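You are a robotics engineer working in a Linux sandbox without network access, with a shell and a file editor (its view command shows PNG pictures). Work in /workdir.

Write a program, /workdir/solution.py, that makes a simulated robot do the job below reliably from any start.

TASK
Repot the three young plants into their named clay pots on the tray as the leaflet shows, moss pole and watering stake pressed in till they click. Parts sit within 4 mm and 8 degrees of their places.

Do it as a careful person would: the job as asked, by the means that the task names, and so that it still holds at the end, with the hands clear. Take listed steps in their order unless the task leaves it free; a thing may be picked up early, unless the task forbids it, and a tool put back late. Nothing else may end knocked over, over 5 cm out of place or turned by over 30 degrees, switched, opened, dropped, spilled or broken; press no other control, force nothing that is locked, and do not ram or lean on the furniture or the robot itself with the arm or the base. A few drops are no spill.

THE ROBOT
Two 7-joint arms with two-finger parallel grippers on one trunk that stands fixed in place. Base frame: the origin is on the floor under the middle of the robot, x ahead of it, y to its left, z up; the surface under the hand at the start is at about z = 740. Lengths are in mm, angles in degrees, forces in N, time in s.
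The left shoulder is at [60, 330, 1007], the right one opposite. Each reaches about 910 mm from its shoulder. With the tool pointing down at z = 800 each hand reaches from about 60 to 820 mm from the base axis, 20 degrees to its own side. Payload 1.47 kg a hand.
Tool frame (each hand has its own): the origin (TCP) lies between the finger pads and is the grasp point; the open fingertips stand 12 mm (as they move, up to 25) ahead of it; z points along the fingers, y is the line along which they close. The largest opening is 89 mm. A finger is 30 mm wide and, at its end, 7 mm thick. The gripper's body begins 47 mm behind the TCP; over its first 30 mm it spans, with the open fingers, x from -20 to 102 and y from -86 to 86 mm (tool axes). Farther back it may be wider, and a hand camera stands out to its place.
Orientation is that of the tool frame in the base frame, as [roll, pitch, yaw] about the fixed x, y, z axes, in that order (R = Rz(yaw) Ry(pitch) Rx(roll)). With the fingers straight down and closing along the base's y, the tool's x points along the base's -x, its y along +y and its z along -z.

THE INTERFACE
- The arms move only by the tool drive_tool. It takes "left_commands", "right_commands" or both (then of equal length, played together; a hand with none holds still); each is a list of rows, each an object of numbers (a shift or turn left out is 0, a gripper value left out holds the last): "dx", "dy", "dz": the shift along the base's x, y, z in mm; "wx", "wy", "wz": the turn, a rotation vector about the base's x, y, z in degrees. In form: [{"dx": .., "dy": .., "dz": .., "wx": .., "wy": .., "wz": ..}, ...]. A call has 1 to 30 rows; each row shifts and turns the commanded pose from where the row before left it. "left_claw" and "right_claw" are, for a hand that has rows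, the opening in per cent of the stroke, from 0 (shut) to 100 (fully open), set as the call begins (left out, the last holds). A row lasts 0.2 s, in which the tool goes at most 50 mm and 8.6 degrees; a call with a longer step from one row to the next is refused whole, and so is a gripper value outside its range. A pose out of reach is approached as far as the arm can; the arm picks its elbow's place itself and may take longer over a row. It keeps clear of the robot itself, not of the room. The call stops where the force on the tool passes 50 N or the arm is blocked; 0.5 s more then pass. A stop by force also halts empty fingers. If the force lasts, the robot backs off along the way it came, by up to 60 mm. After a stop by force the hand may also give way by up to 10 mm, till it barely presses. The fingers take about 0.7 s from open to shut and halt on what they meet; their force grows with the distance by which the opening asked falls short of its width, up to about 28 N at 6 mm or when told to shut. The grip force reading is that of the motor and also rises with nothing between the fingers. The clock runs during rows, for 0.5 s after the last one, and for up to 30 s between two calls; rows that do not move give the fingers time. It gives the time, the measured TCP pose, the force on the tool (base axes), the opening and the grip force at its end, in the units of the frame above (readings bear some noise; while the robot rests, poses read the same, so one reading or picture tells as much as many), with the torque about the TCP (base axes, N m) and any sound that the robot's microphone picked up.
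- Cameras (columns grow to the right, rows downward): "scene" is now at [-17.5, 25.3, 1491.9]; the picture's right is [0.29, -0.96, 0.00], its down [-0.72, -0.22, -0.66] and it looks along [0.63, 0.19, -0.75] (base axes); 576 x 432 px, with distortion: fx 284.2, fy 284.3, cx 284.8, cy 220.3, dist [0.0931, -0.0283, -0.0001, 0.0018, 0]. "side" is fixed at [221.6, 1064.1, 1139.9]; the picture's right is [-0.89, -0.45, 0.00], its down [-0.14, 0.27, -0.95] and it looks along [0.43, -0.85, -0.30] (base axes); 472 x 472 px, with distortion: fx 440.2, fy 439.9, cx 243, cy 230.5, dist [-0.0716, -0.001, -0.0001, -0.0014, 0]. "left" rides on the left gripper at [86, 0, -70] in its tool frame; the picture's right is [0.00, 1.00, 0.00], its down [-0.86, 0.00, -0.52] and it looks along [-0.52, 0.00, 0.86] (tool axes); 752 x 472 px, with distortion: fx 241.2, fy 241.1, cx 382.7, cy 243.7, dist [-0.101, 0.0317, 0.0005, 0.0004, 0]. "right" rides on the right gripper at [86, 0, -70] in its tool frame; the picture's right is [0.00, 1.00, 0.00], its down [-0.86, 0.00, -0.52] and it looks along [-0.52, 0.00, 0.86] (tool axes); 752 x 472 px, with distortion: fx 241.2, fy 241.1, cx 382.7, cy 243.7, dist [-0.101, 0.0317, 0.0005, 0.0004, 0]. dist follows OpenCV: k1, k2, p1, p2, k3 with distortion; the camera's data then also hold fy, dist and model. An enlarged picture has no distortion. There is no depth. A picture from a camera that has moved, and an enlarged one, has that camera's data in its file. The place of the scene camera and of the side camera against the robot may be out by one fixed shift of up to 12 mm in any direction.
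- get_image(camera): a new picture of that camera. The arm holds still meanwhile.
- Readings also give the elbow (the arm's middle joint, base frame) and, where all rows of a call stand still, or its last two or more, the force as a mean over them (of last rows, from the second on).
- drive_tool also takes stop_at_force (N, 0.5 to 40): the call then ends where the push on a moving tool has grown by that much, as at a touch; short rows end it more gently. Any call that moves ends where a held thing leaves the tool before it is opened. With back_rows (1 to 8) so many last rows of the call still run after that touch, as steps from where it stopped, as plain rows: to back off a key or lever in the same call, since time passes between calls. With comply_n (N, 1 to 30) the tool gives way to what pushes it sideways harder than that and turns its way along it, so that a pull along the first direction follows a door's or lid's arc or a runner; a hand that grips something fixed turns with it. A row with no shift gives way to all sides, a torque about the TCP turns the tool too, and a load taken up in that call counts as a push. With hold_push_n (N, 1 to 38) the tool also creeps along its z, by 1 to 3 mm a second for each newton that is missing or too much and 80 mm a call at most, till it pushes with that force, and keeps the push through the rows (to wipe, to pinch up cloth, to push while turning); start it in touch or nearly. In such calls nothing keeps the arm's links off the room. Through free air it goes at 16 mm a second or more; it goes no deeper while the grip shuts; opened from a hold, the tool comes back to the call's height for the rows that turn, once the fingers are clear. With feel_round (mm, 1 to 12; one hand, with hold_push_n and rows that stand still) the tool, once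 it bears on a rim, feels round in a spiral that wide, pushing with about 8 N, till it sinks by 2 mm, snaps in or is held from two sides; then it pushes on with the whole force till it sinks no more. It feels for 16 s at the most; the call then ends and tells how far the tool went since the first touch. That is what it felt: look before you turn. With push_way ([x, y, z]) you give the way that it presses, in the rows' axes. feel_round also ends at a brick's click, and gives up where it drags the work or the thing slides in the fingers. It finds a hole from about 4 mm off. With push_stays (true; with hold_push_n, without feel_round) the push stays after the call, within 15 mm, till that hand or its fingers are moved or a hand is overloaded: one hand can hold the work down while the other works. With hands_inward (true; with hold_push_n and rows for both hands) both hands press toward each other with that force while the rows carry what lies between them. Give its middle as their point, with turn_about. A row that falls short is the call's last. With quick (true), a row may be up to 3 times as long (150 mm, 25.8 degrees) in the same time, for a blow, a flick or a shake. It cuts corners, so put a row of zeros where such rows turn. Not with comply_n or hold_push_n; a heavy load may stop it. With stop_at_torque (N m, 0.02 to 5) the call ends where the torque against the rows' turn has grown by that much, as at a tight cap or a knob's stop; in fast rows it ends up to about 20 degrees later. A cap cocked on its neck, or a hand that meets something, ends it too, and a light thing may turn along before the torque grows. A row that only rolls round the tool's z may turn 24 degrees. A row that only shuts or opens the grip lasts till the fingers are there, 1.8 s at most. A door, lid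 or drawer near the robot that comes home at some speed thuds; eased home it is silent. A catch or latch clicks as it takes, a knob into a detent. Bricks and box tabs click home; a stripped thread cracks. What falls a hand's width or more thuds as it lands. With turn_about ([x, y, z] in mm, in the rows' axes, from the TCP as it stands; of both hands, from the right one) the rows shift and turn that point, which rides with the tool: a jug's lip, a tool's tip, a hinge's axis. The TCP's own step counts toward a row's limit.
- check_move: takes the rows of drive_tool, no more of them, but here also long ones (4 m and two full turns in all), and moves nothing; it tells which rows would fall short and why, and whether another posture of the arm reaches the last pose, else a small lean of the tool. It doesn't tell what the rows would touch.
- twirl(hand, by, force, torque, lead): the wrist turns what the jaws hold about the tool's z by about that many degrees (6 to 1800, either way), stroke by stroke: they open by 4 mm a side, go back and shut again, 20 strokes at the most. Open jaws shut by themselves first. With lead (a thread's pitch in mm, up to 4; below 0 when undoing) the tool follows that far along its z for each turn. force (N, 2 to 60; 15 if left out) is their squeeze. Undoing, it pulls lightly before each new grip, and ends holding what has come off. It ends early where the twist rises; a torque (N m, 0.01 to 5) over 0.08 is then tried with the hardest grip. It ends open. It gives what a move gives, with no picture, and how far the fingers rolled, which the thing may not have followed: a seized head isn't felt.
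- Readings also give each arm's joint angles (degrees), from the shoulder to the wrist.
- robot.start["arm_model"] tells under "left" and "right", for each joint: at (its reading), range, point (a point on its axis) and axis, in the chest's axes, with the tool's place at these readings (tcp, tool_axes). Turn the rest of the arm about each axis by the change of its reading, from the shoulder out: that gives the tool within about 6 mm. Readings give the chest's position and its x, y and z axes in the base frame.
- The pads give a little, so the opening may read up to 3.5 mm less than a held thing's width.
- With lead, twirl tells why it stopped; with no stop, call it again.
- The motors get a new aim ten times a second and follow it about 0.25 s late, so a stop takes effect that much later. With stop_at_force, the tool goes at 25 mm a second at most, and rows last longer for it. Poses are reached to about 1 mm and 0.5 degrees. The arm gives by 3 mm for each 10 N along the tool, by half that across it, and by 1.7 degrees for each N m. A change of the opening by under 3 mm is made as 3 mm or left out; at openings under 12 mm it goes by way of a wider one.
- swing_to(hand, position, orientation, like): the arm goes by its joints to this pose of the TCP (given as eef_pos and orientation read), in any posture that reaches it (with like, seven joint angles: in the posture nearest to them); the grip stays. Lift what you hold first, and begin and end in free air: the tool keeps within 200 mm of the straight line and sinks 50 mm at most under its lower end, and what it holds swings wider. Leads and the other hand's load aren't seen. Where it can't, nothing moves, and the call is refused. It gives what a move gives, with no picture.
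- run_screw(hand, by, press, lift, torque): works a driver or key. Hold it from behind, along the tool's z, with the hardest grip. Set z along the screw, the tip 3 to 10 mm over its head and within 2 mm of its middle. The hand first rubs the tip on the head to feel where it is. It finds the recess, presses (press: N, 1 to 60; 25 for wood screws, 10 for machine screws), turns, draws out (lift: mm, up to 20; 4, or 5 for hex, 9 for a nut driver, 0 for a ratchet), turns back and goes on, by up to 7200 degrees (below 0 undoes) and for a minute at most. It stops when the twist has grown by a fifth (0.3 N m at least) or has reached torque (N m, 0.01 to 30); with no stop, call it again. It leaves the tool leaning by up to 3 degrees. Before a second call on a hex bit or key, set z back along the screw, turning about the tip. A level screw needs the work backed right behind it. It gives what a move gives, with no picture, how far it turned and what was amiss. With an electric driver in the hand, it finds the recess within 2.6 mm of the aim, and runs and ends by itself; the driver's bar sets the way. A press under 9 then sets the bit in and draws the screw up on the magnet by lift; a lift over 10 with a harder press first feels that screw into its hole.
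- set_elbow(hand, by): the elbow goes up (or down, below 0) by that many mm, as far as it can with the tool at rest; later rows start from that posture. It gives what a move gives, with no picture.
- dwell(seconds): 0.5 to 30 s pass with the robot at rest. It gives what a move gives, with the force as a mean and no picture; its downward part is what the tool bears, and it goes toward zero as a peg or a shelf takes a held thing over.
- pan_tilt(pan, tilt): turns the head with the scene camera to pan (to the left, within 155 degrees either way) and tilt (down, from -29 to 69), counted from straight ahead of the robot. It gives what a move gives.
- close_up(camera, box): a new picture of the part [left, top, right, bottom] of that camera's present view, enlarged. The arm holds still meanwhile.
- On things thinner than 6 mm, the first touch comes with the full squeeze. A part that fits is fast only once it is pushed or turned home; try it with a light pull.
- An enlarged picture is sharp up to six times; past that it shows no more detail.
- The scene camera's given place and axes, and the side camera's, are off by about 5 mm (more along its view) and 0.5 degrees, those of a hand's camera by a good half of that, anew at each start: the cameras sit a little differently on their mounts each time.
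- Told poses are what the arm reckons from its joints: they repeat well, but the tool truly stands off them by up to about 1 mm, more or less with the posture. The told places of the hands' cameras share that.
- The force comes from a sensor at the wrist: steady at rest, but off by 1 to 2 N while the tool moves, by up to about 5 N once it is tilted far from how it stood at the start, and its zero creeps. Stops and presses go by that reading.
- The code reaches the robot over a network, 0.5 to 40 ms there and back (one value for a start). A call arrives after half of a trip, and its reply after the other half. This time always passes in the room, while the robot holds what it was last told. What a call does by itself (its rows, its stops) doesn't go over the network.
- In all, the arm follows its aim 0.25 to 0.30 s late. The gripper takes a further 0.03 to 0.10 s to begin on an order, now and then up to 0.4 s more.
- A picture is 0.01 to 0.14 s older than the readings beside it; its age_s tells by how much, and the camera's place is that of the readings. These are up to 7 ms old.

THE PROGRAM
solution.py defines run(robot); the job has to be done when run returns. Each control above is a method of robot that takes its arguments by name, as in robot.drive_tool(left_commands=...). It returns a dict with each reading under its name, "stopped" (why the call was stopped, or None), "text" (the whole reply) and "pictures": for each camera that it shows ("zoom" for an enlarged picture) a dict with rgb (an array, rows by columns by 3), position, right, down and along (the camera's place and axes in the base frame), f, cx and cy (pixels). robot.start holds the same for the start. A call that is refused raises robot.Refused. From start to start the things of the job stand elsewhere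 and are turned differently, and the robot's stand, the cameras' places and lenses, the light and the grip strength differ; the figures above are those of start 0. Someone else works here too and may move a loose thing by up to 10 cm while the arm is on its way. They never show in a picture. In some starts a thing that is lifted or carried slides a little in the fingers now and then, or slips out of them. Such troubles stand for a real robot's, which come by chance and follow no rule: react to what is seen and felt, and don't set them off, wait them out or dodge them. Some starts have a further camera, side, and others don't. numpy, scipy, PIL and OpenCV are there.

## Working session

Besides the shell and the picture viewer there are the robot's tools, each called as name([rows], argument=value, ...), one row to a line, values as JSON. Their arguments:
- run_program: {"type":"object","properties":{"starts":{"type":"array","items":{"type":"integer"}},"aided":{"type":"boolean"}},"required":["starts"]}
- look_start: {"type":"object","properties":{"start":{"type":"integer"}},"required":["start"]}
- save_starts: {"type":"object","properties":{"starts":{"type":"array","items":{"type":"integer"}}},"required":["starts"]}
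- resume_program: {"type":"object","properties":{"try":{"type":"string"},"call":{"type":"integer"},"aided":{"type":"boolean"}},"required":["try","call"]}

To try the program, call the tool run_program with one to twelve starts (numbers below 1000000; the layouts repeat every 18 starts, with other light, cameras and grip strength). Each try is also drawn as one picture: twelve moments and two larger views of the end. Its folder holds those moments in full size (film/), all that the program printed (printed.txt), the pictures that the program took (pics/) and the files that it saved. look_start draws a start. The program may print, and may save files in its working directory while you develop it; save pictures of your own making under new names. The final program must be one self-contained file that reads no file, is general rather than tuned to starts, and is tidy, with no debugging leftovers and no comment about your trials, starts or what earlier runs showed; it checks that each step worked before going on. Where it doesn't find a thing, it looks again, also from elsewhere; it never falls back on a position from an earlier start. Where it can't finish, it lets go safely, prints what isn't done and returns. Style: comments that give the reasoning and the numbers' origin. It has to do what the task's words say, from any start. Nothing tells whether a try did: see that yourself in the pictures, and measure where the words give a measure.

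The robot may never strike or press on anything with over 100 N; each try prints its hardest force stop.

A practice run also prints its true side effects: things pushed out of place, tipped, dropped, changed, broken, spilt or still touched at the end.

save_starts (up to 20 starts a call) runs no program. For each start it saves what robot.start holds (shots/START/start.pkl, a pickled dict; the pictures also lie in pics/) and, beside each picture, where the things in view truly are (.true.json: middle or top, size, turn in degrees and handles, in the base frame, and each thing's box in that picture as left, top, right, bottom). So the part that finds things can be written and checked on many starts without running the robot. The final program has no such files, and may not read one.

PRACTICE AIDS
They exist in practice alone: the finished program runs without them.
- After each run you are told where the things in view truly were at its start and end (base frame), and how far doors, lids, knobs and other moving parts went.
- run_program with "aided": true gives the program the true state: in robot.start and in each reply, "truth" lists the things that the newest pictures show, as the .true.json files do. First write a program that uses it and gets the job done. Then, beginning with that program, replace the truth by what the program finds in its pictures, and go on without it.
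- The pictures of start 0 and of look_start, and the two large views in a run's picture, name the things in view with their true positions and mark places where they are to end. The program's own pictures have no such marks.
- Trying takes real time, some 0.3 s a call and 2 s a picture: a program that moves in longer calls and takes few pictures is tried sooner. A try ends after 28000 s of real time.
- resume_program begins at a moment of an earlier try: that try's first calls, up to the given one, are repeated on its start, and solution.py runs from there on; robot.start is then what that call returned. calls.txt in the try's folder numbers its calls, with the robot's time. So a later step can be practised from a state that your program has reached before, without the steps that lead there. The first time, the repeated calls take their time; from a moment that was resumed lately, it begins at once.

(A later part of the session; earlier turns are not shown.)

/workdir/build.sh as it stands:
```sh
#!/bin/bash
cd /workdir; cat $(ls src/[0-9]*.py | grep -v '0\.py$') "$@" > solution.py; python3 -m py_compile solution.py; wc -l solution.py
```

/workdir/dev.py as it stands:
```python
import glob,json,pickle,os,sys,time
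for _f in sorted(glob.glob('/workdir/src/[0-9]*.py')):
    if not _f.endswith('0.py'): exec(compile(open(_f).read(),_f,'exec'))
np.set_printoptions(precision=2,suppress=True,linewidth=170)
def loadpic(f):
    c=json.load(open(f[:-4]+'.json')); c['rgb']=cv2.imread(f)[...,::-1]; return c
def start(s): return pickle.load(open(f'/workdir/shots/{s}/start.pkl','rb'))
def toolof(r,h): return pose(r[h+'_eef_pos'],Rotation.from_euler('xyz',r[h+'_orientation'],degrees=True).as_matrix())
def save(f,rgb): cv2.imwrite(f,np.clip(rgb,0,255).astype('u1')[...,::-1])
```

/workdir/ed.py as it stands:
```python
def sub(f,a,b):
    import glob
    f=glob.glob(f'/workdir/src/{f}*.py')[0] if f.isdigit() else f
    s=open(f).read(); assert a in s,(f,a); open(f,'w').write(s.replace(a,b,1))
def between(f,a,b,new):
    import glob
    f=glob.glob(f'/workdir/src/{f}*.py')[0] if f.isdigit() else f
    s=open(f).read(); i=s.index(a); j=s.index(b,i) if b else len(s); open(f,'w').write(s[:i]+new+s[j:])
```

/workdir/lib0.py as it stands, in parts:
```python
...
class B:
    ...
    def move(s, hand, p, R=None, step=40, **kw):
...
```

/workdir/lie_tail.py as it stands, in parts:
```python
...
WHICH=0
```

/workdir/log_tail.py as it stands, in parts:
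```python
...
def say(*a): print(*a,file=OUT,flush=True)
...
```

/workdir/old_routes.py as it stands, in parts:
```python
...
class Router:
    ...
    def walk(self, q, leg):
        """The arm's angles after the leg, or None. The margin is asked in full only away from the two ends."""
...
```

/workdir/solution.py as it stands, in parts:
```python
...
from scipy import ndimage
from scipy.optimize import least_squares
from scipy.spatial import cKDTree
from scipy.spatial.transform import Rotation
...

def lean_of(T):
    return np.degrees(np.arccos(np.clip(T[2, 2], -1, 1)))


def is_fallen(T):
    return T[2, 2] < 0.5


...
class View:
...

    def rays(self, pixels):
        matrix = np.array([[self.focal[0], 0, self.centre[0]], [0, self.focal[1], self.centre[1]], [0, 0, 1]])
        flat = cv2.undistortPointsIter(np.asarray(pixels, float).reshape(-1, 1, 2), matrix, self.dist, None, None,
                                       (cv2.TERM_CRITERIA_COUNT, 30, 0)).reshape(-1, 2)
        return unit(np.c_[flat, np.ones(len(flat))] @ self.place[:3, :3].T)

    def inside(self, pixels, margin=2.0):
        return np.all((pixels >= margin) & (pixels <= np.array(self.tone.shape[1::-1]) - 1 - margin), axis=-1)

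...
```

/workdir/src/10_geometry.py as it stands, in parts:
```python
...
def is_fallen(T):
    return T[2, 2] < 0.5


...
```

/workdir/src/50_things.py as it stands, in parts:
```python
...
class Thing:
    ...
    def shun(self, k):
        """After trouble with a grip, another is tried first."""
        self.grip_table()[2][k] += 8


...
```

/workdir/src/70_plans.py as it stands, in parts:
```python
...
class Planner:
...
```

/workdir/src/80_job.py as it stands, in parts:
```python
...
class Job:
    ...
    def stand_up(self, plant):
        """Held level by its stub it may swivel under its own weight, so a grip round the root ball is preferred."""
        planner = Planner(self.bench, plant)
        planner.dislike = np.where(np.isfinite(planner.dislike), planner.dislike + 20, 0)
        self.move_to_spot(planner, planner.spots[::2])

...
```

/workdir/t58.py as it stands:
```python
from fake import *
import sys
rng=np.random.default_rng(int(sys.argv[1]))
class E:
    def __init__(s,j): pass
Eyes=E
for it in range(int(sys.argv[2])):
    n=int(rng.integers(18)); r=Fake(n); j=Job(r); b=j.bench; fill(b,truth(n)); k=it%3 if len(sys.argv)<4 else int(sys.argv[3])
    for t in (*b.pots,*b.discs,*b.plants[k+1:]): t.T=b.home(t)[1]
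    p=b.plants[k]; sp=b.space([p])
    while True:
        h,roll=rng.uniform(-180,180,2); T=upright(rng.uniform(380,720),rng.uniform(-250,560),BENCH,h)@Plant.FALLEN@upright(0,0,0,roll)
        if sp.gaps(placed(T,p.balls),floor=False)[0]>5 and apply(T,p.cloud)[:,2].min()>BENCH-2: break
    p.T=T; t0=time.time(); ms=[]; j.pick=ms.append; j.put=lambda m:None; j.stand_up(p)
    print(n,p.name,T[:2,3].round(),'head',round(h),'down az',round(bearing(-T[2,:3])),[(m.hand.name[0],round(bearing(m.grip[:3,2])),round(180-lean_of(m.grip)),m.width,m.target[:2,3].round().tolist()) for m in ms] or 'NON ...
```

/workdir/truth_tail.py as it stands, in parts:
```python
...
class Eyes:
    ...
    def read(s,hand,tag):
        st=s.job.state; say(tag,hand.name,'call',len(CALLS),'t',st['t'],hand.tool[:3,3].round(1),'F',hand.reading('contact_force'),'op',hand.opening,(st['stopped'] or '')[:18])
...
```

```bash
cd /workdir && cat src/76_survey.py src/78_eyes.py; echo -----; cat log_tail.py; echo -----; cat lie_tail.py
```

```text
class Survey:
    """Finds every part afresh in pictures from overhead. What stands as it did keeps its pose, which was taken from closer."""

    MIDDLE, SPAN = upright(610, 150, BENCH), (310, 570)

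    def __init__(self, bench, views):
        self.bench, self.views = bench, views
        self.old, self.seen = {thing: thing.T for thing in bench.things}, {}
        self.riders = [thing for thing in bench.things if thing.T is not None and bench.tray.T is not None
                       and thing is not bench.tray and Tray.bears(bench.tray.T, thing.at)]

    def others(self, thing):
        """Parts of the same kind are left out: at their old places they would hide the very thing that is sought."""
        return [other for other in self.bench.things if type(other) is not type(thing)]

    def near(self, thing, T, guess):
        """Within what fits from overhead are off by: 6.5 mm, 10 among the leaves on the tray, and 12 degrees for a plant,
        2 for the long parts."""
        period, angle = (360, 12) if isinstance(thing, Plant) else (180, 180 if thing.round else 2)
        distance = 10 if thing in self.riders else 6.5
        return guess is not None and norm((T - guess)[:3, 3]) < distance and abs(wrap(norm(turn_between(T, guess)), period)) < angle

    def take(self, thing, T, *guesses):
        self.seen[thing] = T
        thing.T = None if T is None else next((guess for guess in (self.old[thing], *guesses) if self.near(thing, T, guess)), T)

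    def find_one(self, thing, around, span, turn, count=3):
        fixes = hunt(self.views, thing, self.others(thing), around, span, turn, count, [self.old[thing]])
        self.take(thing, fixes[0].T if fixes else None)

    def grounded(self, T):
        return upright(*T[:2, 3], BENCH + Tray.FLOOR * Tray.bears(self.bench.tray.T, T[:3, 3]), yaw_of(T))

    def name_pots(self):
        """A pot that stands where one stood is that one; the rest go by their colours."""
        pots = self.bench.pots
        places = sorted((self.grounded(pot.T) for pot in pots), key=lambda T: -warmth(self.views, T))
        order = max(permutations(places), key=lambda order: sum(self.near(pot, T, self.old[pot]) for pot, T in zip(pots, order)))
        for pot, T in zip(pots, order):
            self.take(pot, T)

    def find_among(self, things, holders):
        """Each thing is tried where it was, at its home and in the holders; the best matches are served first.
        A plant that is in none of these may have been turned there, or stand or lie anywhere on the bench."""
        places = {thing: [T for T in (self.old[thing], self.bench.home(thing)[1], *holders) if T is not None] for thing in things}
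        found = {}
        for turn in (12, 180):
            trials = []
            for thing in things:
                if thing not in found:
                    others = self.others(thing)
                    fixes = [locate(self.views, thing, T, others, 10, turn) for T in places[thing] if turn < 180 or not is_fallen(T)]
                    if turn == 180 and isinstance(thing, Plant):
                        fixes += hunt(self.views, thing, others, self.MIDDLE, self.SPAN, turn)
                        fixes += hunt_fallen(self.views, thing, others, self.MIDDLE, self.SPAN)
                    trials += [(thing, fix) for fix in fixes if fix.match > thing.sure]
            for thing, fix in sorted(trials, key=lambda trial: -merit(trial[1])):
                if thing not in found and all(norm((fix.T - T)[:2, 3]) > 30 for T in found.values()):
                    found[thing] = fix.T
        for thing in things:
            self.take(thing, found.get(thing), *places[thing])

    def is_disc(self, fix):
        return fix.match > 0.6 and slots(self.views, fix.T)[1] > 0.02

    def find_discs(self):
        """A disc that was put into a pot is taken to be there while the pot's floor is hidden. The others are shared
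        out from left to right."""
        discs, loose = self.bench.discs, []
        others = self.others(discs[0])
        for disc in discs:
            fix, old = locate(self.views, disc, self.bench.home(disc)[1], others, 5), self.old[disc]
            if self.is_disc(fix) or fix.count < 60 and old is not None and old[2, 3] > BENCH + 7:
                self.take(disc, self.bench.home(disc)[1])
            else:
                loose.append(disc)
        fixes = hunt(self.views, discs[0], others, self.MIDDLE, self.SPAN, 0, 6, [disc.T for disc in loose]) if loose else []
        poses = [self.grounded(upright(*fix.T[:3, 3], slots(self.views, fix.T)[0])) for fix in fixes
                 if self.is_disc(fix) and all(norm((fix.T - pot.T)[:2, 3]) > 40 for pot in self.bench.pots)][:len(loose)]
        for disc, T in zip(loose, sorted(poses, key=lambda T: -T[1, 3]) + [None] * 3):
            self.take(disc, T)

    def missing(self):
        """Does the search, and gives the parts that it didn't find. Later stages need the earlier ones."""
        bench, pots = self.bench, self.bench.pots
        fixes = hunt(self.views, pots[0], self.others(pots[0]), self.MIDDLE, self.SPAN, 0, 5, [pot.T for pot in pots])
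        for pot, T in zip(pots, [fix.T for fix in fixes] + [None] * 3):
            pot.T = T
        self.find_one(bench.pack, upright(650, -100, BENCH), (250, 330), 90)
        self.find_one(bench.block, self.MIDDLE, self.SPAN, 90, 6)
        self.find_one(bench.tray, upright(700, 150, BENCH, -90), (200, 350), 35)
        self.find_one(bench.leaflet, upright(840, 300, BENCH, -90), (80, 250), 20)
        missing = [thing for thing in (*pots, bench.pack, bench.block, bench.tray, bench.leaflet) if thing.T is None]
        if missing:
            return missing
        for thing in self.riders:
            self.old[thing] = bench.tray.T @ inverse(self.old[bench.tray]) @ self.old[thing]
        self.old[bench.tray] = bench.tray.T
        self.name_pots()
        self.find_among(bench.plants, [bench.pack.cup(k) @ upright(0, 0, 0, turn) for k in (-1, 0, 1) for turn in (0, 180)])
        if all(plant.T is not None for plant in bench.plants):
            self.find_among(bench.canes, [bench.block.hole(k) for k in (-1, 1)])
        self.find_discs()
        return [thing for thing in bench.things if thing.T is None]


class Eyes:
    """Takes the pictures, and keeps the model of the bench true to them."""

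    # Where the hands look down from, as (hand, x, y); the second round only where something is missing.
    POSTS = (((0, 500, 450), (0, 500, 130), (1, 540, -150)), ((0, 450, 620), (0, 640, 290), (1, 640, 20), (1, 480, -330)))

    def __init__(self, job):
        self.job, self.robot, self.bench = job, job.robot, job.bench
        self.mounts = {hand: true_mount(job.state["pictures"][hand.name]) for hand in job.hands}
        self.faint, self.unread = set(), set()

    @staticmethod
    def picture(reply):
        return next(iter(reply["pictures"].values()))

    def look(self, hand, load=None):
        """A new picture, with its camera placed in the base frame and in the tool's."""
        picture = self.picture(self.robot.get_image(camera=hand.name))
        mount, balls = self.mounts[hand], hand_balls(round(hand.opening))
        others = placed(inverse(hand.tool), screens_of(self.bench.things, load))[0]
        return View(picture, hand.tool @ mount, placed(hand.tool, balls)[0]), View(picture, mount, np.vstack([balls, others]))

    def survey(self):
        survey = Survey(self.bench, [])
        for posts in self.POSTS:
            for k, x, y in posts:
                hand = self.job.hands[k]
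                # Leaning by 24 degrees, the hand has its camera look nearly straight down.
                self.job.lead(hand, hand.kinematics.postures(pose((x, y, 1150), tool_axes(0, 24, 180)))[0])
                hand.set_claw(Hand.STROKE)
                survey.views.append(self.look(hand)[0])
            missing = survey.missing()
            if not missing:
                break
        moved = {thing for thing in self.bench.things if thing.T is not survey.old[thing]}
        self.faint -= moved
        self.unread |= moved & set(self.bench.pots)
        if missing:
            raise Trouble("not to be found: " + ", ".join(thing.name for thing in missing))
        # In their pots the plants stand apart, and their yaws show best from overhead. A cane goes round with its plant.
        for plant in self.bench.plants:
            if self.bench.is_home(plant, angle=180):
                cane, plant.T = self.bench.cane_in(plant), upright(*plant.at, yaw_of(survey.seen[plant]))
                if cane:
                    cane.T = self.bench.home(cane)[1]

    def read_labels(self):
        """The head sees the collars from the side. Its place is known less well, so each pot is sought anew in its picture."""
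        pots = [pot for pot in self.bench.pots if pot in self.unread]
        if not pots:
            return
        self.job.park_both()
        self.job.state = self.robot.pan_tilt(pan=12, tilt=48)
        whole = View(self.picture(self.robot.get_image(camera="scene")))
        size = np.array(whole.tone.shape[1::-1])
        for pot in pots:
            middle = pot.at + Pot.HEIGHT / 2 * UP
            half = size * max(75 / whole.scale(middle) / size[1], 1 / 12)
            centre = np.clip(whole.pixels(middle), half, size - half)
            view = View(self.picture(self.robot.close_up(camera="scene", box=[int(edge) for edge in (*centre - half, *centre + half)])))
            fix = locate([view], pot, pot.T, self.bench.things, 42)
            if fix.match > 0.4:
                view.place = shifted(view.place, pot.at - fix.T[:3, 3])
                pot.T = upright(*pot.at, label_yaw(view, pot, self.bench.things))
                self.unread.remove(pot)

    def check(self, view, thing, span, enough):
        """Looks for a standing part round its last place, and corrects that: fully where enough edge points are in sight.
        Gives their number if the part is there, minus that if it is gone, and 0 if the picture doesn't tell."""
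        fix = locate([view], thing, thing.T, self.bench.things, span, 3 if thing is self.bench.tray else 10)
        if fix.count < 25 or fix.match < thing.sure:
            return -fix.count * (fix.count >= 25 and fix.match < 0.7 * thing.sure)
        if isinstance(thing, Cane) and fix.count < 100 and norm((view.eye - thing.at)[:2]) > 80:
            # Seen from the side with its foot hidden, its distance is a guess.
            return fix.count
        yaw, depth = slots([view], fix.T) if isinstance(thing, Disc) else (0, 0)
        seen = upright(*fix.T[:3, 3], yaw) if depth > 0.02 else fix.T
        thing.T = Leg(thing.T, seen, True).at([min((fix.count - 20) / (enough - 20), 1)])[0]
        return fix.count

    def first_alarm(self, thing):
        """An alarm is raised once. If the survey then finds the part where it was, it is merely hard to see from close by."""
        first = thing not in self.faint
        self.faint.add(thing)
        return first

    def miss(self, thing):
        if self.first_alarm(thing):
            raise Trouble(f"the {thing.name} is not where it was")

    def find(self, hand, thing, span):
        if self.check(self.look(hand)[0], thing, span, 30) < 0:
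            self.miss(thing)

    def seek(self, hand, move):
        """A part that has slipped is looked for under the hand, so that the hand's way out can lead round it."""
        thing, view = move.thing, self.look(hand)[0]
        below = upright(*thing.at[:2], BENCH, yaw_of(thing.T))
        fix = max((locate([view], thing, T, self.bench.things, span, 40) for T, span in ((below, 70), (move.source, 15), (move.target, 15))), key=merit)
        thing.T = fix.T if fix.match > thing.sure else below

    def has_slid(self, hand, thing):
        """Whether a part that was just lifted sits so badly that it had better be taken anew."""
        fix = track(self.look(hand, thing)[1], thing, hand.hold)
        if fix.count < 25 or fix.match > thing.sure and norm((fix.T - hand.hold)[:3, 3]) < 13:
            return False
        return self.first_alarm(thing)

    def watch(self, hand, holder):
        """Looks how the load sits in the fingers, and where its holder is. The load may hide most of that; then the tray
        vouches for it."""
        view, inner = self.look(hand, hand.load)
        fix = track(inner, hand.load, hand.hold)
        if isinstance(hand.load, Plant) and fix.count >= 25 and fix.match < 0.7 * hand.load.sure:
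            hand.report_slide()
        slid = norm((fix.T - hand.hold)[:3, 3]) > hand.load.noise or norm(turn_between(fix.T, hand.hold)) > 3
        if slid and fix.match > hand.load.sure and fix.count >= 25:
            hand.hold, hand.load.T = fix.T, hand.tool @ fix.T
        if holder is not None:
            evidence = self.check(view, holder, 12, 60)
            if -80 < evidence <= 0 and holder is not self.bench.tray:
                support = self.check(view, self.bench.tray, 12, 60)
                evidence = support if support > 0 else evidence + support
            if evidence < -35:
                self.miss(holder)
-----


import pickle, time, traceback
LOG=[]; CALLS=[]; OUT=open('log.txt','w')
def say(*a): print(*a,file=OUT,flush=True)
NAMES=['tray','pack','block','terracotta w','cream w','slate w','disc','disc','disc','monstera','money','ear','pole','stake']
class Spy:
    def __init__(s,r): s.r=r; s.start=r.start; s.Refused=r.Refused; s.truth=r.start.get('truth'); s.job=None
    def __getattr__(s,n):
        def f(**k):
            r=getattr(s.r,n)(**k); s.truth=r.get('truth'); j=s.job
            CALLS.append(dict(name=n,args={a:b for a,b in k.items() if 'commands' not in a},hand=[a[0] for a in k if 'commands' in a],**{a:b for a,b in r.items() if a not in('pictures','truth')}))
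            if n in('get_image','close_up'):
                LOG.append(dict(tag=TAG[0],cam=k['camera'],call=len(CALLS),thing=j.move and j.bench.things.index(j.move.thing),pic=list(r['pictures'].values())[0],truth=r.get('truth') or [],state={a:b for a,b in j.state.items() if a not in('pictures','truth')},belief=[t.T for t in j.bench.things],load=[(h.load and j.bench.things.index(h.load),h.hold,h.gape) for h in j.hands]))
            h=[l for l in r['text'].split('\n') if l.startswith('heard')]
            if h: say('   HEARD',h,len(CALLS))
            if r.get('stopped') and 'as was asked' not in r['stopped']: say('   STOP',len(CALLS),r['stopped'][:150])
            return r
        return f
TAG=['']
def true_pose(thing):
    j=SPY.job; k=j.bench.things.index(thing)
    c=[t for t in SPY.truth or [] if k<14 and NAMES[k] in t['name'] and 'cedar' not in t['name']]
    if not c or thing.T is None: return ''
    t=min(c,key=lambda t:norm(np.array(t['centre'][:2])-thing.at[:2]))
    T=upright(*t['centre'][:2],t['foot_top_z'][0],t['yaw'])@pose((0,9.2*isinstance(thing,Plant),0))
    per=360/len(thing.turns) if k>2 else 180
    return 'err %s y%d%s'%((thing.at-T[:3,3]).round().astype(int),round(wrap(yaw_of(thing.T)-t['yaw'],per)) if k<12 else 0,' TILT %s'%t['tilt'] if t['tilt']>1 else '')
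def wrapm(cls,name,before=None,after=None):
    g=getattr(cls,name); static=isinstance(cls.__dict__[name],staticmethod)
    def f(*a,**k):
        c=before(*a,**k) if before else None
        r=g(*a,**k)
        if after: after(r,c,*a,**k)
        return r
    setattr(cls,name,staticmethod(f) if static else f)
def tag(t): return lambda *a,**k:TAG.__setitem__(0,t)
def head(): return 'c%d t%d'%(len(CALLS),SPY.job.state['t'])
def pk(j,m):
    g=m.grip; say('---',m.thing.name,m.hand.name,'az %d tilt %d %s'%(bearing(g[:3,2]),180-lean_of(g),'t' if g[2,0]>0 else ''),'final' if m.final else 'STOPOVER %s'%m.target[:2,3],head())
wrapm(Job,'grasp',pk)
wrapm(Job,'straighten',lambda j,p:say('### straighten',p.name,round(j.bench.skew(p),1),true_pose(p)),lambda r,c,j,p:say('### after',round(j.bench.skew(p),1)))
wrapm(Job,'pick',None,lambda r,c,j,m:say('  lifted',head(),'op',m.hand.opening,'gf',m.hand.reading('grasp_force')))
wrapm(Eyes,'find',lambda e,h,t,s:TAG.__setitem__(0,{15:'entry',6:'grasp',10:'out'}[s]))
wrapm(Eyes,'watch',lambda e,h,o:(TAG.__setitem__(0,'near'),h.hold)[1],lambda r,c,e,h,o:say('    load m %.2f'%LAST[0].match,('SLID %s %s'%((h.hold-c)[:3,3].round(1),turn_between(c,h.hold).round(1))) if h.hold is not c else '',true_pose(h.load)))
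_track=track
def track(v,t,h):
    f=_track(v,t,h); LAST[:]=[f,h]; return f
LAST=[]
wrapm(Eyes,'has_slid',tag('lift'),lambda r,c,e,h,t:say('    lift p%d'%(len(LOG)-1),'SLID!' if r else '','m %.2f/%d'%(LAST[0].match,LAST[0].count),(LAST[0].T-LAST[1])[:3,3].round(1),turn_between(LAST[1],LAST[0].T).round(0)))
wrapm(Eyes,'check',lambda e,v,t,*a:t.T,lambda r,c,e,v,t,*a:say('   ',TAG[0],'p%d'%(len(LOG)-1),t.name[:12],'ev',r,'moved',(t.T-c)[:2,3].round(1),'y%.0f'%wrap(yaw_of(t.T)-yaw_of(c)),true_pose(t)))
wrapm(Eyes,'survey',lambda e:(TAG.__setitem__(0,'over'),say('=== survey',head())),lambda r,c,e:say('  ',head(),'open',[e.bench.things.index(t) for t in e.job.open_parts()],'skew',[round(float(e.bench.skew(p)),1) for p in e.bench.plants],[true_pose(p) for p in e.bench.plants],[t.at[:2].round().astype(int).tolist() for t in e.bench.things]))
wrapm(Eyes,'read_labels',lambda e:(TAG.__setitem__(0,'label'),[p.T for p in e.bench.pots],len(e.unread))[1:],lambda r,c,e:c[1] and say('=== labels',head(),[round(wrap(yaw_of(p.T)-yaw_of(T),180)) for p,T in zip(e.bench.pots,c[0])],[round(wrap(yaw_of(p.T)-yaw_of(e.bench.tray.T),180)) for p in e.bench.pots],'unread',len(e.unread)))
def fl(r,c,h,goal,force,step=5.):
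    if r or step<=3: say('    feel',force,'stop' if r else 'free','short',(h.tool-goal)[:3,3].round(1),'F',h.reading('contact_force'),'c%d'%len(CALLS))
wrapm(Hand,'feel',None,fl)
_ti=Trouble.__init__
def ti(s,*a): _ti(s,*a); say('!!! TROUBLE',*a,head())
Trouble.__init__=ti
_ji=Job.__init__
def ji(s,r): SPY.job=s; _ji(s,r)
Job.__init__=ji
_run=run
def run(robot):
    global SPY
    SPY=Spy(robot)
    try: _run(SPY)
    except Exception: traceback.print_exc(file=OUT); print(traceback.format_exc()[-400:])
    say('END',head(),'cpu',round(time.process_time()))
    pickle.dump(dict(start=robot.start,data=LOG,calls=CALLS),open('data.pkl','wb')); OUT.close()
-----

def topple(j,p,rng,want):
    for _ in range(6):
        pl=Planner(j.bench,p)
        spots=[T for T in pl.spots if pl.others.gaps(np.array([[(*T[:2,3],BENCH+60,60)]]),floor=False)[0]>39 and T[0,3]<640]
        spots=[spots[i] for i in rng.permutation(len(spots))[:12]]
        for m in pl.chain(j.ready_hands(),p.T,spots,0,np.inf,20):
            m.final=False; j.pick(m); j.carry(m); h=m.hand; r=Router(h.kinematics,pl.others,hand_balls(85)); at=h.tool[:3,3]
            for a in sorted(range(0,360,15),key=lambda a:abs(wrap(a-yaw_of(p.T)-want))):
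                G=pose(at,rot(np.cross(UP,heading(a)),55))@pose(-at); legs=[Leg(h.tool,G@h.tool,True)]; r.set_ends([h.tool],0)
                lie=upright(*p.at[:2]-60*heading(a)[:2],BENCH,a)@Plant.FALLEN
                if r.clear(legs) and r.trace(h.angles,legs) is not None and pl.others.gaps(placed(lie,np.array([(0,0,z,45.) for z in(0,40,120,200)])),floor=False)[0]>5:
                    say('######## TOPPLE',p.name,'toward',round(wrap(a-yaw_of(p.T)))); h.follow(legs,(20,5)); h.load=None; h.set_claw(85); j.state=j.robot.dwell(seconds=2); p.T=lie
                    h.feel(h.tool@pose((0,0,-60)),8.); return
            j.put(m)
def work(j):
    j.eyes.survey(); rng=np.random.default_rng(int(abs(j.bench.plants[0].at[0]*100))); p=j.bench.plants[WHICH]
    for n in range(9):
        try:
            j.free_hands()
            if n: j.eyes.survey()
            if not is_fallen(p.T): topple(j,p,rng,rng.uniform(-180,180)); j.eyes.survey()
            say('######## down az',round(bearing(-p.T[2,:3])),'lean',round(lean_of(p.T)))
            pl=Planner(j.bench,p); pl.dislike=np.array([30.*(g[2,2]<-.35) for g in pl.grips])+rng.uniform(0,3,len(pl.grips))
            for m in pl.chain(j.ready_hands(),p.T,pl.spots[::3],0,np.inf,20):
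                m.final=False
                try: j.pick(m); j.put(m); say('######## STOOD')
                except Trouble: p.shun(m.k); raise
        except (Trouble,j.robot.Refused) as t:
            if 'found' in str(t): return
Job.work=work
wrapm(Eyes,'seek',tag('seek'),lambda r,c,e,h,m:say('    seek p%d'%(len(LOG)-1),true_pose(m.thing)))
wrapm(Job,'set_down',lambda j,m:say('    set_down',head()))
WHICH=0
```

```bash
cd /workdir && pkill -f t58.py; ./build.sh && (timeout 500 python3 t10.py 0 5 > o10a.txt 2>&1 & timeout 500 python3 t10.py 9 13 > o10b.txt 2>&1; wait); tail -n 12 o10a.txt | cut -c1-200; tail -n 12 o10b.txt | cut -c1-200
```

```text
2197 solution.py
start 0  terr L0/10 ;  crea L30/10 ;  slat L135/10 ;  drai L0/8 ;  drai L30/8 ;  drai L0/8 ;  elep L-81/30 ;  mone R15/75 STOP;  mone L45/75 ;  mons R45/75 STOP;  mons L-90/45 STOP;  mons L45/85 ;  mo
   cpu 65 t 559
start 5  terr L0/10 ;  crea L135/10 ;  slat L-60/10 ;  drai L0/0 ;  drai L-150/16 ;  drai L0/8 ;  elep L-81/30 ;  mone L0/75 STOP;  mone L45/75 ;  mons R45/75 STOP;  mons L-90/45 STOP;  mons L45/85 ; 
   cpu 69 t 549
start 9  terr L165/10 ;  crea L135/10 ;  slat L-75/10 ;  drai L180/8 ;  drai L120/8 ;  drai L-90/16 ;  elep L-81/30 ;  mone L-30/60 STOP;  mone L45/75 ;  mons R45/75 STOP;  mons L45/85 ;  moss L15/45 
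   cpu 64 t 514
start 13  terr L-60/10 ;  crea L-135/10 ;  slat L105/10 ;  drai L180/8 ;  drai L180/8 ;  drai L90/16 ;  elep L-21/72 STOP;  elep L-81/60 ;  mone R0/75 STOP;  mone L45/75 ;  mons R45/75 STOP;  mons R17
   cpu 101 t 586
```

```bash
cd /workdir && python3 - <<'E'
s=open('lie_tail.py').read()
a=s.index("            pl=Planner(j.bench,p); pl.dislike=")
b=s.index("        except (Trouble,j.robot.Refused) as t:")
s=s[:a]+"""            try: j.stand_up(p); say('######## STOOD',not is_fallen(p.T))
            except Trouble: p.shun(j.move.k); raise
"""+s[b:]
s=s.replace("p=j.bench.plants[WHICH]","p=j.bench.plants[WHICH]").replace("for n in range(9):","for n in range(6):")
open('lie_tail.py','w').write(s)
E
tail -n 22 lie_tail.py | cut -c1-160; ./build.sh log_tail.py lie_tail.py
```

```text
                G=pose(at,rot(np.cross(UP,heading(a)),55))@pose(-at); legs=[Leg(h.tool,G@h.tool,True)]; r.set_ends([h.tool],0)
                lie=upright(*p.at[:2]-60*heading(a)[:2],BENCH,a)@Plant.FALLEN
                if r.clear(legs) and r.trace(h.angles,legs) is not None and pl.others.gaps(placed(lie,np.array([(0,0,z,45.) for z in(0,40,120,200)])),floor=Fals
                    say('######## TOPPLE',p.name,'toward',round(wrap(a-yaw_of(p.T)))); h.follow(legs,(20,5)); h.load=None; h.set_claw(85); j.state=j.robot.dwell
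                    h.feel(h.tool@pose((0,0,-60)),8.); return
            j.put(m)
def work(j):
    j.eyes.survey(); rng=np.random.default_rng(int(abs(j.bench.plants[0].at[0]*100))); p=j.bench.plants[WHICH]
    for n in range(6):
        try:
            j.free_hands()
            if n: j.eyes.survey()
            if not is_fallen(p.T): topple(j,p,rng,rng.uniform(-180,180)); j.eyes.survey()
            say('######## down az',round(bearing(-p.T[2,:3])),'lean',round(lean_of(p.T)))
            try: j.stand_up(p); say('######## STOOD',not is_fallen(p.T))
            except Trouble: p.shun(j.move.k); raise
        except (Trouble,j.robot.Refused) as t:
            if 'found' in str(t): return
Job.work=work
wrapm(Eyes,'seek',tag('seek'),lambda r,c,e,h,m:say('    seek p%d'%(len(LOG)-1),true_pose(m.thing)))
wrapm(Job,'set_down',lambda j,m:say('    set_down',head()))
WHICH=0
2298 solution.py
```

run_program(starts=[4], aided=true)

```text
start 4: the program ran to its end; ended at 677 s after 286 calls; force stops 0; side effects: none; picture: runs/032_start4/film.png
truly, at the start (base frame, mm): windowsill tray middle [726.0, 153.0, 750.0], turned -89.0 degrees; terracotta windowsill pot middle [681.0, 556.0, 790.0], turned 20.0 degrees; drain disc middle [586.0, 183.0, 755.0], turned 4.0 degrees; young monstera middle [715.0, -182.0, 861.0], turned 12.0 degrees; cream windowsill pot middle [395.0, 428.0, 790.0], turned 117.0 degrees; drain disc middle [494.0, 128.0, 755.0], turned 69.0 degrees; young money tree middle [604.0, -207.0, 856.0], turned 12.0 degrees; slate windowsill pot middle [459.0, 266.0, 790.0], turned -101.0 degrees; drain disc middle [584.0, 66.0, 755.0], turned -17.0 degrees; young elephant ear middle [491.0, -230.0, 872.0], turned 12.0 degrees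; moss pole middle [524.0, -30.0, 857.0], turned -84.0 degrees; watering stake middle [464.0, -36.0, 808.0], turned -84.0 degrees; cane block middle [494.0, -33.0, 759.0], turned -84.0 degrees; nursery pack middle [602.0, -197.0, 777.0], turned -78.0 degrees; cedar slat middle [525.0, -515.0, 750.0], turned -88.0 degrees
truly, at the end (base frame, mm): windowsill tray middle [726.0, 153.0, 750.0], turned -89.0 degrees; terracotta windowsill pot middle [681.0, 556.0, 790.0], turned 20.0 degrees; drain disc middle [544.0, 151.0, 755.0], turned 65.0 degrees; young monstera middle [403.0, 597.0, 853.0], turned 19.0 degrees; cream windowsill pot middle [395.0, 428.0, 790.0], turned 117.0 degrees; drain disc middle [490.0, 125.0, 755.0], turned 66.0 degrees; young money tree middle [604.0, -207.0, 856.0], turned 12.0 degrees; slate windowsill pot middle [455.0, 266.0, 790.0], turned -101.0 degrees; drain disc middle [584.0, 66.0, 755.0], turned -17.0 degrees; young elephant ear middle [491.0, -230.0, 872.0], turned 12.0 degrees; moss pole middle [524.0, -30.0, 857.0], turned -84.0 degrees; watering stake middle [464.0, -36.0, 808.0], turned -84.0 degrees
truly, parts that move: brown carton right bottom flap turns from 90 (shut) to 0 (open) degrees: -0 at the start, -0 to -0 on the way, -0 at the end; brown carton right wall turns from 90 (shut) to 0 (open) degrees: 2 at the start, 2 to 2 on the way, 2 at the end; brown carton back bottom flap turns from 90 (shut) to 0 (open) degrees: 0 at the start, 0 to 0 on the way, 0 at the end
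Not in place: terracotta pot, cream pot, slate pot, drain disc for the terracotta pot, drain disc for the cream pot, drain disc for the slate pot, elephant ear, money tree, monstera, moss pole, watering stake.
```

```bash
cd /workdir && cut -c1-170 runs/032_start4/log.txt | grep -v '^    \(near\|load m\)' | head -150
```

```text
=== survey c0 t0
   c13 t22 open [3, 4, 5, 6, 7, 8, 11, 10, 9, 12, 13] skew [101.5, 101.5, -8.5] ['err [1 1 0] y0', 'err [0 2 0] y0', 'err [0 1 0] y0'] [[725, 153], [602, -196], [494, -34
--- monstera left az -90 tilt 45 t STOPOVER [560. 450.] c13 t22
    entry p3 monstera ev 244 moved [-0.8 -2.2] y-0 err [ 0 -1  0] y0
    grasp p4 monstera ev 209 moved [-0.2 -0.5] y-0 err [ 0 -1  0] y0
    lift p5  m 0.87/205 [-1.9  1.5  0.7] [-1. -0.  0.]
  lifted c25 t53 op 16.3 gf 25.8
######## TOPPLE monstera toward -100
=== survey c31 t71
   c42 t88 open [3, 4, 5, 6, 7, 8, 11, 10, 9, 12, 13] skew [124.7, 101.5, -8.5] ['err [ 1 -2  0] y-2', 'err [0 2 0] y0', 'err [0 1 0] y0'] [[725, 153], [602, -196], [494,
######## down az -155 lean 0
--- monstera left az -75 tilt 70 t STOPOVER [560. 380.] c42 t88
    entry p9 monstera ev 229 moved [-0.1  0.8] y1 err [ 1 -1  0] y-1
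    grasp p10 monstera ev 169 moved [ 0.1 -0.2] y0 err [ 1 -1  0] y-1
    lift p11  m 0.77/168 [-1.  -0.2 -0.7] [-0. -1. -0.]
  lifted c54 t137 op 73.9 gf 25.8
    feel 4.0 stop short [ 0.8 -0.   9. ] F [-0.4  0.3  1.5] c60
    out p13 monstera ev 231 moved [-0.1  0.8] y0 err [ 1 -1  0] y0
######## STOOD True
=== survey c63 t151
   c75 t168 open [3, 4, 5, 6, 7, 8, 11, 10, 9, 12, 13] skew [89.1, 101.5, -8.5] ['err [ 1 -1  0] y0', 'err [0 2 0] y0', 'err [0 1 0] y0'] [[725, 153], [602, -196], [494, 
--- monstera left az -40 tilt 60 t STOPOVER [560. 380.] c75 t168
    entry p17 monstera ev 367 moved [-0.8 -0.2] y-1 err [ 0 -1  0] y-1
    grasp p18 monstera ev 276 moved [ 0.6 -0.3] y0 err [ 0 -1  0] y0
    lift p19  m 0.71/236 [-0.4  2.3  0.1] [-2. -0. -1.]
  lifted c87 t203 op 32.9 gf 25.9
######## TOPPLE monstera toward -40
=== survey c93 t216
   c105 t238 open [3, 4, 5, 6, 7, 8, 11, 10, 9, 12, 13] skew [95.6, 101.5, -8.5] ['err [-41  95  69] y-15 TILT 80', 'err [0 2 0] y0', 'err [0 1 0] y0'] [[725, 153], [602,
######## down az -72 lean 81
--- monstera left az -90 tilt 70 t STOPOVER [420. 590.] c105 t238
    entry p23 monstera ev 225 moved [ 0.4 -0.1] y1 err [-40  95  68] y-14 TILT 80
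    grasp p24 monstera ev 169 moved [0.2 0.2] y-0 err [-40  95  68] y-14 TILT 80
    lift p25  m 0.73/169 [-0.3 -0.2  1.1] [ 0.  1. -0.]
  lifted c116 t286 op 73.9 gf 25.4
    feel 4.0 stop short [ 0.3 -0.4  8.1] F [-1.2 -0.3  2.6] c122
    out p27 monstera ev 226 moved [0.3 0.9] y1 err [1 0 0] y0
######## STOOD True
=== survey c125 t302
   c136 t318 open [3, 4, 5, 6, 7, 8, 11, 10, 9, 12, 13] skew [130.2, 101.5, -8.5] ['err [1 0 0] y0', 'err [0 2 0] y0', 'err [0 1 0] y0'] [[725, 153], [602, -196], [494, -
--- monstera left az -90 tilt 45 t STOPOVER [560. 380.] c136 t318
    entry p31 monstera ev 236 moved [ 0.2 -0.3] y0 err [ 1 -1  0] y0
    grasp p32 monstera ev 207 moved [ 0.6 -0.5] y-0 err [ 2 -1  0] y0
    lift p33  m 0.84/209 [-1.1  1.6  0.1] [-1. -0.  0.]
  lifted c146 t349 op 16.3 gf 25.7
######## TOPPLE monstera toward 85
=== survey c152 t363
   c164 t380 open [3, 4, 5, 6, 7, 8, 11, 10, 9, 12, 13] skew [90.1, 101.5, -8.5] ['err [-28  99  69] y-13 TILT 80', 'err [0 2 0] y0', 'err [0 1 0] y0'] [[725, 153], [602,
######## down az -73 lean 80
--- monstera left az -75 tilt 70 t STOPOVER [560. 380.] c164 t380
    entry p37 monstera ev 221 moved [-0.6 -0.4] y-1 err [-29  98  67] y-14 TILT 80
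    grasp p38 monstera ev 171 moved [0.7 0.5] y0 err [-28  99  67] y-14 TILT 80
    lift p39  m 0.79/168 [-0.3  0.3  0.3] [ 0.  0. -0.]
  lifted c176 t429 op 73.9 gf 25.0
    feel 4.0 stop short [0.5 0.1 7.8] F [-1.3 -0.4  1.8] c182
    out p41 monstera ev 227 moved [0.1 0.3] y1 err [ 0 -1  0] y0
######## STOOD True
=== survey c185 t444
   c196 t461 open [3, 4, 5, 6, 7, 8, 11, 10, 9, 12, 13] skew [89.9, 101.5, -8.5] ['err [ 0 -1  0] y0', 'err [0 2 0] y0', 'err [0 1 0] y0'] [[725, 153], [602, -196], [494,
--- monstera left az -40 tilt 60 t STOPOVER [560. 380.] c196 t461
    entry p45 monstera ev 367 moved [ 0.2 -0.3] y-1 err [ 0 -1  0] y-1
    grasp p46 monstera ev 275 moved [ 0.1 -0.4] y0 err [ 0 -1  0] y-1
    lift p47  m 0.71/235 [0.3 2.2 0.2] [-2. -0. -0.]
  lifted c207 t494 op 32.9 gf 25.9
######## TOPPLE monstera toward -20
=== survey c213 t508
   c224 t526 open [3, 4, 5, 6, 7, 8, 11, 10, 9, 12, 13] skew [75.3, 101.5, -8.5] ['err [-31  97  71] y-26 TILT 78', 'err [0 2 0] y0', 'err [0 1 0] y0'] [[725, 153], [602,
######## down az -56 lean 78
--- monstera left az -59 tilt 70 t STOPOVER [420. 590.] c224 t526
    entry p51 monstera ev 219 moved [0.4 0.2] y1 err [-31  98  70] y-25 TILT 78
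    grasp p52 monstera ev 164 moved [0.2 0.1] y0 err [-31  98  70] y-25 TILT 78
    lift p53  m 0.76/158 [-1.   0.1 -2.4] [-0. -3.  0.]
  lifted c236 t576 op 73.9 gf 26.1
    feel 4.0 stop short [0.2 0.1 7.4] F [-0.9  0.3  1.2] c241
    out p55 monstera ev 223 moved [-0.7  0.9] y0 err [0 0 0] y-1
######## STOOD True
=== survey c246 t593
   c257 t611 open [3, 4, 5, 6, 7, 8, 11, 10, 9, 12, 13] skew [89.4, 101.5, -8.5] ['err [0 0 0] y-1', 'err [0 2 0] y0', 'err [0 1 0] y0'] [[725, 153], [602, -196], [494, -
--- monstera left az -40 tilt 60 t STOPOVER [560. 450.] c257 t611
    entry p59 monstera ev 365 moved [0.3 0. ] y-0 err [0 0 0] y-1
    grasp p60 monstera ev 266 moved [-0.1 -0.4] y1 err [0 0 0] y0
    lift p61  m 0.73/236 [ 0.5  1.5 -0.2] [-2. -0. -0.]
  lifted c269 t646 op 32.9 gf 25.8
######## TOPPLE monstera toward 150
   STOP 272 stopped in row 13 (left hand): the arm was blocked; the commanded pose is now the measured one
!!! TROUBLE the left arm was stopped: stopped in row 13 (left hand): the arm was blocked; the commanded pose is now the measured one c272 t653
    feel 4.0 stop short [ 0.8 -0.1  9.8] F [-1.5 -0.1  2.5] c278
    out p63 monstera ev -350 moved [0. 0.] y0 err [ 21 -16   0] y-18
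!!! TROUBLE the monstera is not where it was c283 t671
END c286 t677 cpu 251
```

```bash
cd /workdir && cp -r src src_old7 && ./build.sh && python3 - <<'E'
import ast,re,collections
src=open('solution.py').read(); t=ast.parse(src)
defs=set()
for n in ast.walk(t):
    if isinstance(n,(ast.FunctionDef,ast.ClassDef)): defs.add(n.name)
    if isinstance(n,ast.Name) and isinstance(n.ctx,ast.Store): defs.add(n.id)
    if isinstance(n,ast.Attribute) and isinstance(n.ctx,ast.Store): defs.add(n.attr)
    if isinstance(n,ast.alias): defs.add(n.asname or n.name)
loads=collections.Counter()
for n in ast.walk(t):
    if isinstance(n,ast.Name) and isinstance(n.ctx,ast.Load): loads[n.id]+=1
    if isinstance(n,ast.Attribute) and isinstance(n.ctx,ast.Load): loads[n.attr]+=1
print([d for d in defs if not loads[d]])
# unused args
for n in ast.walk(t):
    if isinstance(n,ast.FunctionDef):
        names={m.id for m in ast.walk(n) if isinstance(m,ast.Name) and isinstance(m.ctx,ast.Load)}
        un=[a.arg for a in n.args.args if a.arg not in names and a.arg!='self']
        if un: print(n.name,un)
print(max(len(l) for l in src.split('\n')), sum(len(l)>140 for l in src.split('\n')), sum(len(l)>130 for l in src.split('\n')))
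E
grep -n "lean_of\|\.rays(" *.py | cut -c1-80 | grep -v '^solution' | head -20; cat dev.py | head -20; cat ed.py
```

```text
2197 solution.py
['_', 'lean_of', 'run', 'least_squares', 'rays']
edges ['eye']
164 8 22
ba.py:7:        r=v.rays(p)@v.place[:3,:3]; ok=r[:,1]/r[:,2]<0.12; F.append((r[o
e12.py:58:s=s.replace("ms=j.plan(p)","ms=[]; j.pick=ms.append; j.put=lambda m:No
lie_tail.py:23:            say('######## down az',round(bearing(-p.T[2,:3])),'le
log_tail.py:40:    g=m.grip; say('---',m.thing.name,m.hand.name,'az %d tilt %d %
t23.py:12:        T=d.T@P.grips[k]; print(h.name,round(bearing(T[:3,2])),round(1
t35.py:15:        if x['tag']=='gripped': g=inverse(hold); print('\n%s %3d k%d %
t35.py:17:        if x['tag']!='lifted': print('| %s>%s t%d/%.1f y%d q%.1f'%(P(a
t36.py:17:        g=inverse(hold); print(' %3d %-5s k%-2d %2d%s'%(i,x['tag'],k,1
t41.py:4:    x=D['data'][i]; st=C[c-1]; tool=toolof(st,'right'); print(tool[:3,3
t49.py:16:            out.append('%s %.0f'%(str((E-T)[:3,3].round().astype(int))
t57.py:13:        for f in fs: print('  ',p.name,p is plant,apply(f.T,(0,-9.2,p.
t58.py:15:    print(n,p.name,T[:2,3].round(),'head',round(h),'down az',round(bea
t9.py:9:        T=d.T@pl.grips[k]; print(h.name,round(bearing(T[:3,2])),round(le
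truth_tail.py:64:        g=inverse(hand.hold); s.read(hand,'gripped az %d tilt %
import glob,json,pickle,os,sys,time
for _f in sorted(glob.glob('/workdir/src/[0-9]*.py')):
    if not _f.endswith('0.py'): exec(compile(open(_f).read(),_f,'exec'))
np.set_printoptions(precision=2,suppress=True,linewidth=170)
def loadpic(f):
    c=json.load(open(f[:-4]+'.json')); c['rgb']=cv2.imread(f)[...,::-1]; return c
def start(s): return pickle.load(open(f'/workdir/shots/{s}/start.pkl','rb'))
def toolof(r,h): return pose(r[h+'_eef_pos'],Rotation.from_euler('xyz',r[h+'_orientation'],degrees=True).as_matrix())
def save(f,rgb): cv2.imwrite(f,np.clip(rgb,0,255).astype('u1')[...,::-1])
def sub(f,a,b):
    import glob
    f=glob.glob(f'/workdir/src/{f}*.py')[0] if f.isdigit() else f
    s=open(f).read(); assert a in s,(f,a); open(f,'w').write(s.replace(a,b,1))
def between(f,a,b,new):
    import glob
    f=glob.glob(f'/workdir/src/{f}*.py')[0] if f.isdigit() else f
    s=open(f).read(); i=s.index(a); j=s.index(b,i) if b else len(s); open(f,'w').write(s[:i]+new+s[j:])
```

```bash
cd /workdir && cat > e13.py <<'E'
from ed import *
sub('10','from scipy.optimize import least_squares\n','')
between('10','def lean_of(T):','def is_fallen','')
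between('40','    def rays(self, pixels):','    def inside(','')
sub('dev.py','def loadpic(f):','def lean_of(T): return np.degrees(np.arccos(np.clip(T[2, 2], -1, 1)))\ndef loadpic(f):')
sub('log_tail.py','LOG=[]; CALLS=[]','def lean_of(T): return np.degrees(np.arccos(np.clip(T[2, 2], -1, 1)))\nLOG=[]; CALLS=[]')
E
python3 e13.py && ./build.sh && head -c 300 solution.py; echo; awk 'length>130 {print FILENAME": "FNR": "$0}' src/[0-9]*.py | grep -v motion0
```

```text
2186 solution.py
from collections import namedtuple
from functools import lru_cache, partial
from itertools import islice, permutations

import cv2
import numpy as np
from scipy import ndimage
from scipy.spatial import cKDTree
from scipy.spatial.transform import Rotation

UP = np.array([0.0, 0.0, 1.0])


# ---------
src/45_fit.py: 130:         levels, members = np.unique(np.c_[(outline[:, :3] @ T[2, :3] / step).round(), outline[:, 9:]], axis=0, return_inverse=True)
src/45_fit.py: 144:     return [pose(T[:3, 3] + step * np.r_[peak - half, 0], rot_z(turns[scores[(slice(None), *peak)].argmax()]) @ T[:3, :3]) for peak in peaks]
src/50_things.py: 53:     return np.vstack([np.c_[half[:-1] + share * runs, unit(runs), outward, np.tile(GREEN, (len(runs), 1))] for share in (0.12, 0.37, 0.63, 0.88)])
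src/50_things.py: 122:                 *(circle_edge(radius, 12, way * LIGHT, 24, (k * self.PITCH, 0)) for radius, way in ((45, 1), (40, -1)) for k in (-1, 0, 1))]
src/50_things.py: 252:                  flank_edges(eye, (self.girths[0], 84), (self.girths[0], self.top - 12), WARM if self.stub[1] > 0 else GREEN, 12, self.stub)]
src/50_things.py: 261:                 edges.append(np.vstack([line_edge(a + d, b + d, unit(d), GREEN, int(norm(b - a) / 6) + 2)[1:] for d in (side, -side)]))
src/50_things.py: 304:             edges += [shoulder[facing(eye, shoulder, 0.1)], flank_edges(eye, (1, -3.5), (4.6, 7.5), ANY, 7), flank_edges(eye, (4.6, 9), (4.6, 22), ANY, 4)]
src/50_things.py: 319:                   [(-4, 1, 5), (-20, 7, 2), (-29, 21, 2), (-21, 36, 4), (-8, 43, 3), (11, 46, 1), (36, 45, 4), (65, 32, 2), (100, 0, 0)],
src/50_things.py: 320:                   [([(-3.5, -13.5, 86), (-10.5, -16, 97), (-16, -19, 110), (-19.5, -22.6, 130), (-22.3, -27, 166)], (-40, -42.5, 126)),
src/50_things.py: 321:                    ([(3.5, -13.5, 86), (10.5, -16, 97), (16, -19, 110), (19.5, -22.6, 130), (22.3, -27, 175.5)], (40, -42.5, 135.5)),
src/50_things.py: 335:                   [(-6, 2, 0), (-19, 4, 2), (-30, 12, 1), (-35, 23, 1), (-25, 38, 1), (-13, 45, 0), (8, 48, 0), (32, 47, 1), (59, 35, 0), (100, 0, 0)],
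src/50_things.py: 336:                   [([(-1, -21, 82), (-4, -23.6, 110), (-6.4, -28, 140), (-8.3, -34.5, 185), (-10.7, -39.5, 229.8)], (-18.1, -57.8, 168.2)),
src/50_things.py: 338:                   [((-81,), 30, 0, 102, 13, 0, 0, 0.5), ((-81,), 45, 0, 104, 11, 0, 0, 0), ((-81,), 60, 180, 105, 11, 0, 0, 0), ((-81,), 75, 180, 106, 10, 0, 0, 0),
src/60_routes.py: 96:         self.ends = [(T[:3, 3], min(self.space.gaps(placed(T, self.balls))[0] - 1.5, 4.0) - 4 * self.ease, (1, 1, upward)) for T in poses]
src/70_plans.py: 39:         if any(part.T is None for part in (thing, self.tray, *self.pots)) or thing in self.canes and any(p.T is None for p in self.plants):
src/70_plans.py: 111:                     least = min(gap, self.sweep(self.own, grip, way, opened), self.sweep(self.others, T @ grip, T[:3, :3] @ way, opened))
src/74_finding.py: 65:     balls = [fitted(T, ball_of, (8, 8, 0, 0, 0, 15)) for T in search([(view, outline) for view in views], around, span, 5.0, range(0, 360, 15), 40)]
src/76_survey.py: 23:         return guess is not None and norm((T - guess)[:3, 3]) < distance and abs(wrap(norm(turn_between(T, guess)), period)) < angle
src/76_survey.py: 54:                     fixes = [locate(self.views, thing, T, others, 10, turn) for T in places[thing] if turn < 180 or not is_fallen(T)]
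src/78_eyes.py: 62:             view = View(self.picture(self.robot.close_up(camera="scene", box=[int(edge) for edge in (*centre - half, *centre + half)])))
src/78_eyes.py: 101:         fix = max((locate([view], thing, T, self.bench.things, span, 40) for T, span in ((below, 70), (move.source, 15), (move.target, 15))), key=merit)
src/80_job.py: 265:         return Planner(self.bench, thing).choose(self.ready_hands(), [place @ upright(0, 0, thing.drop, turn) for turn in thing.turns])
```

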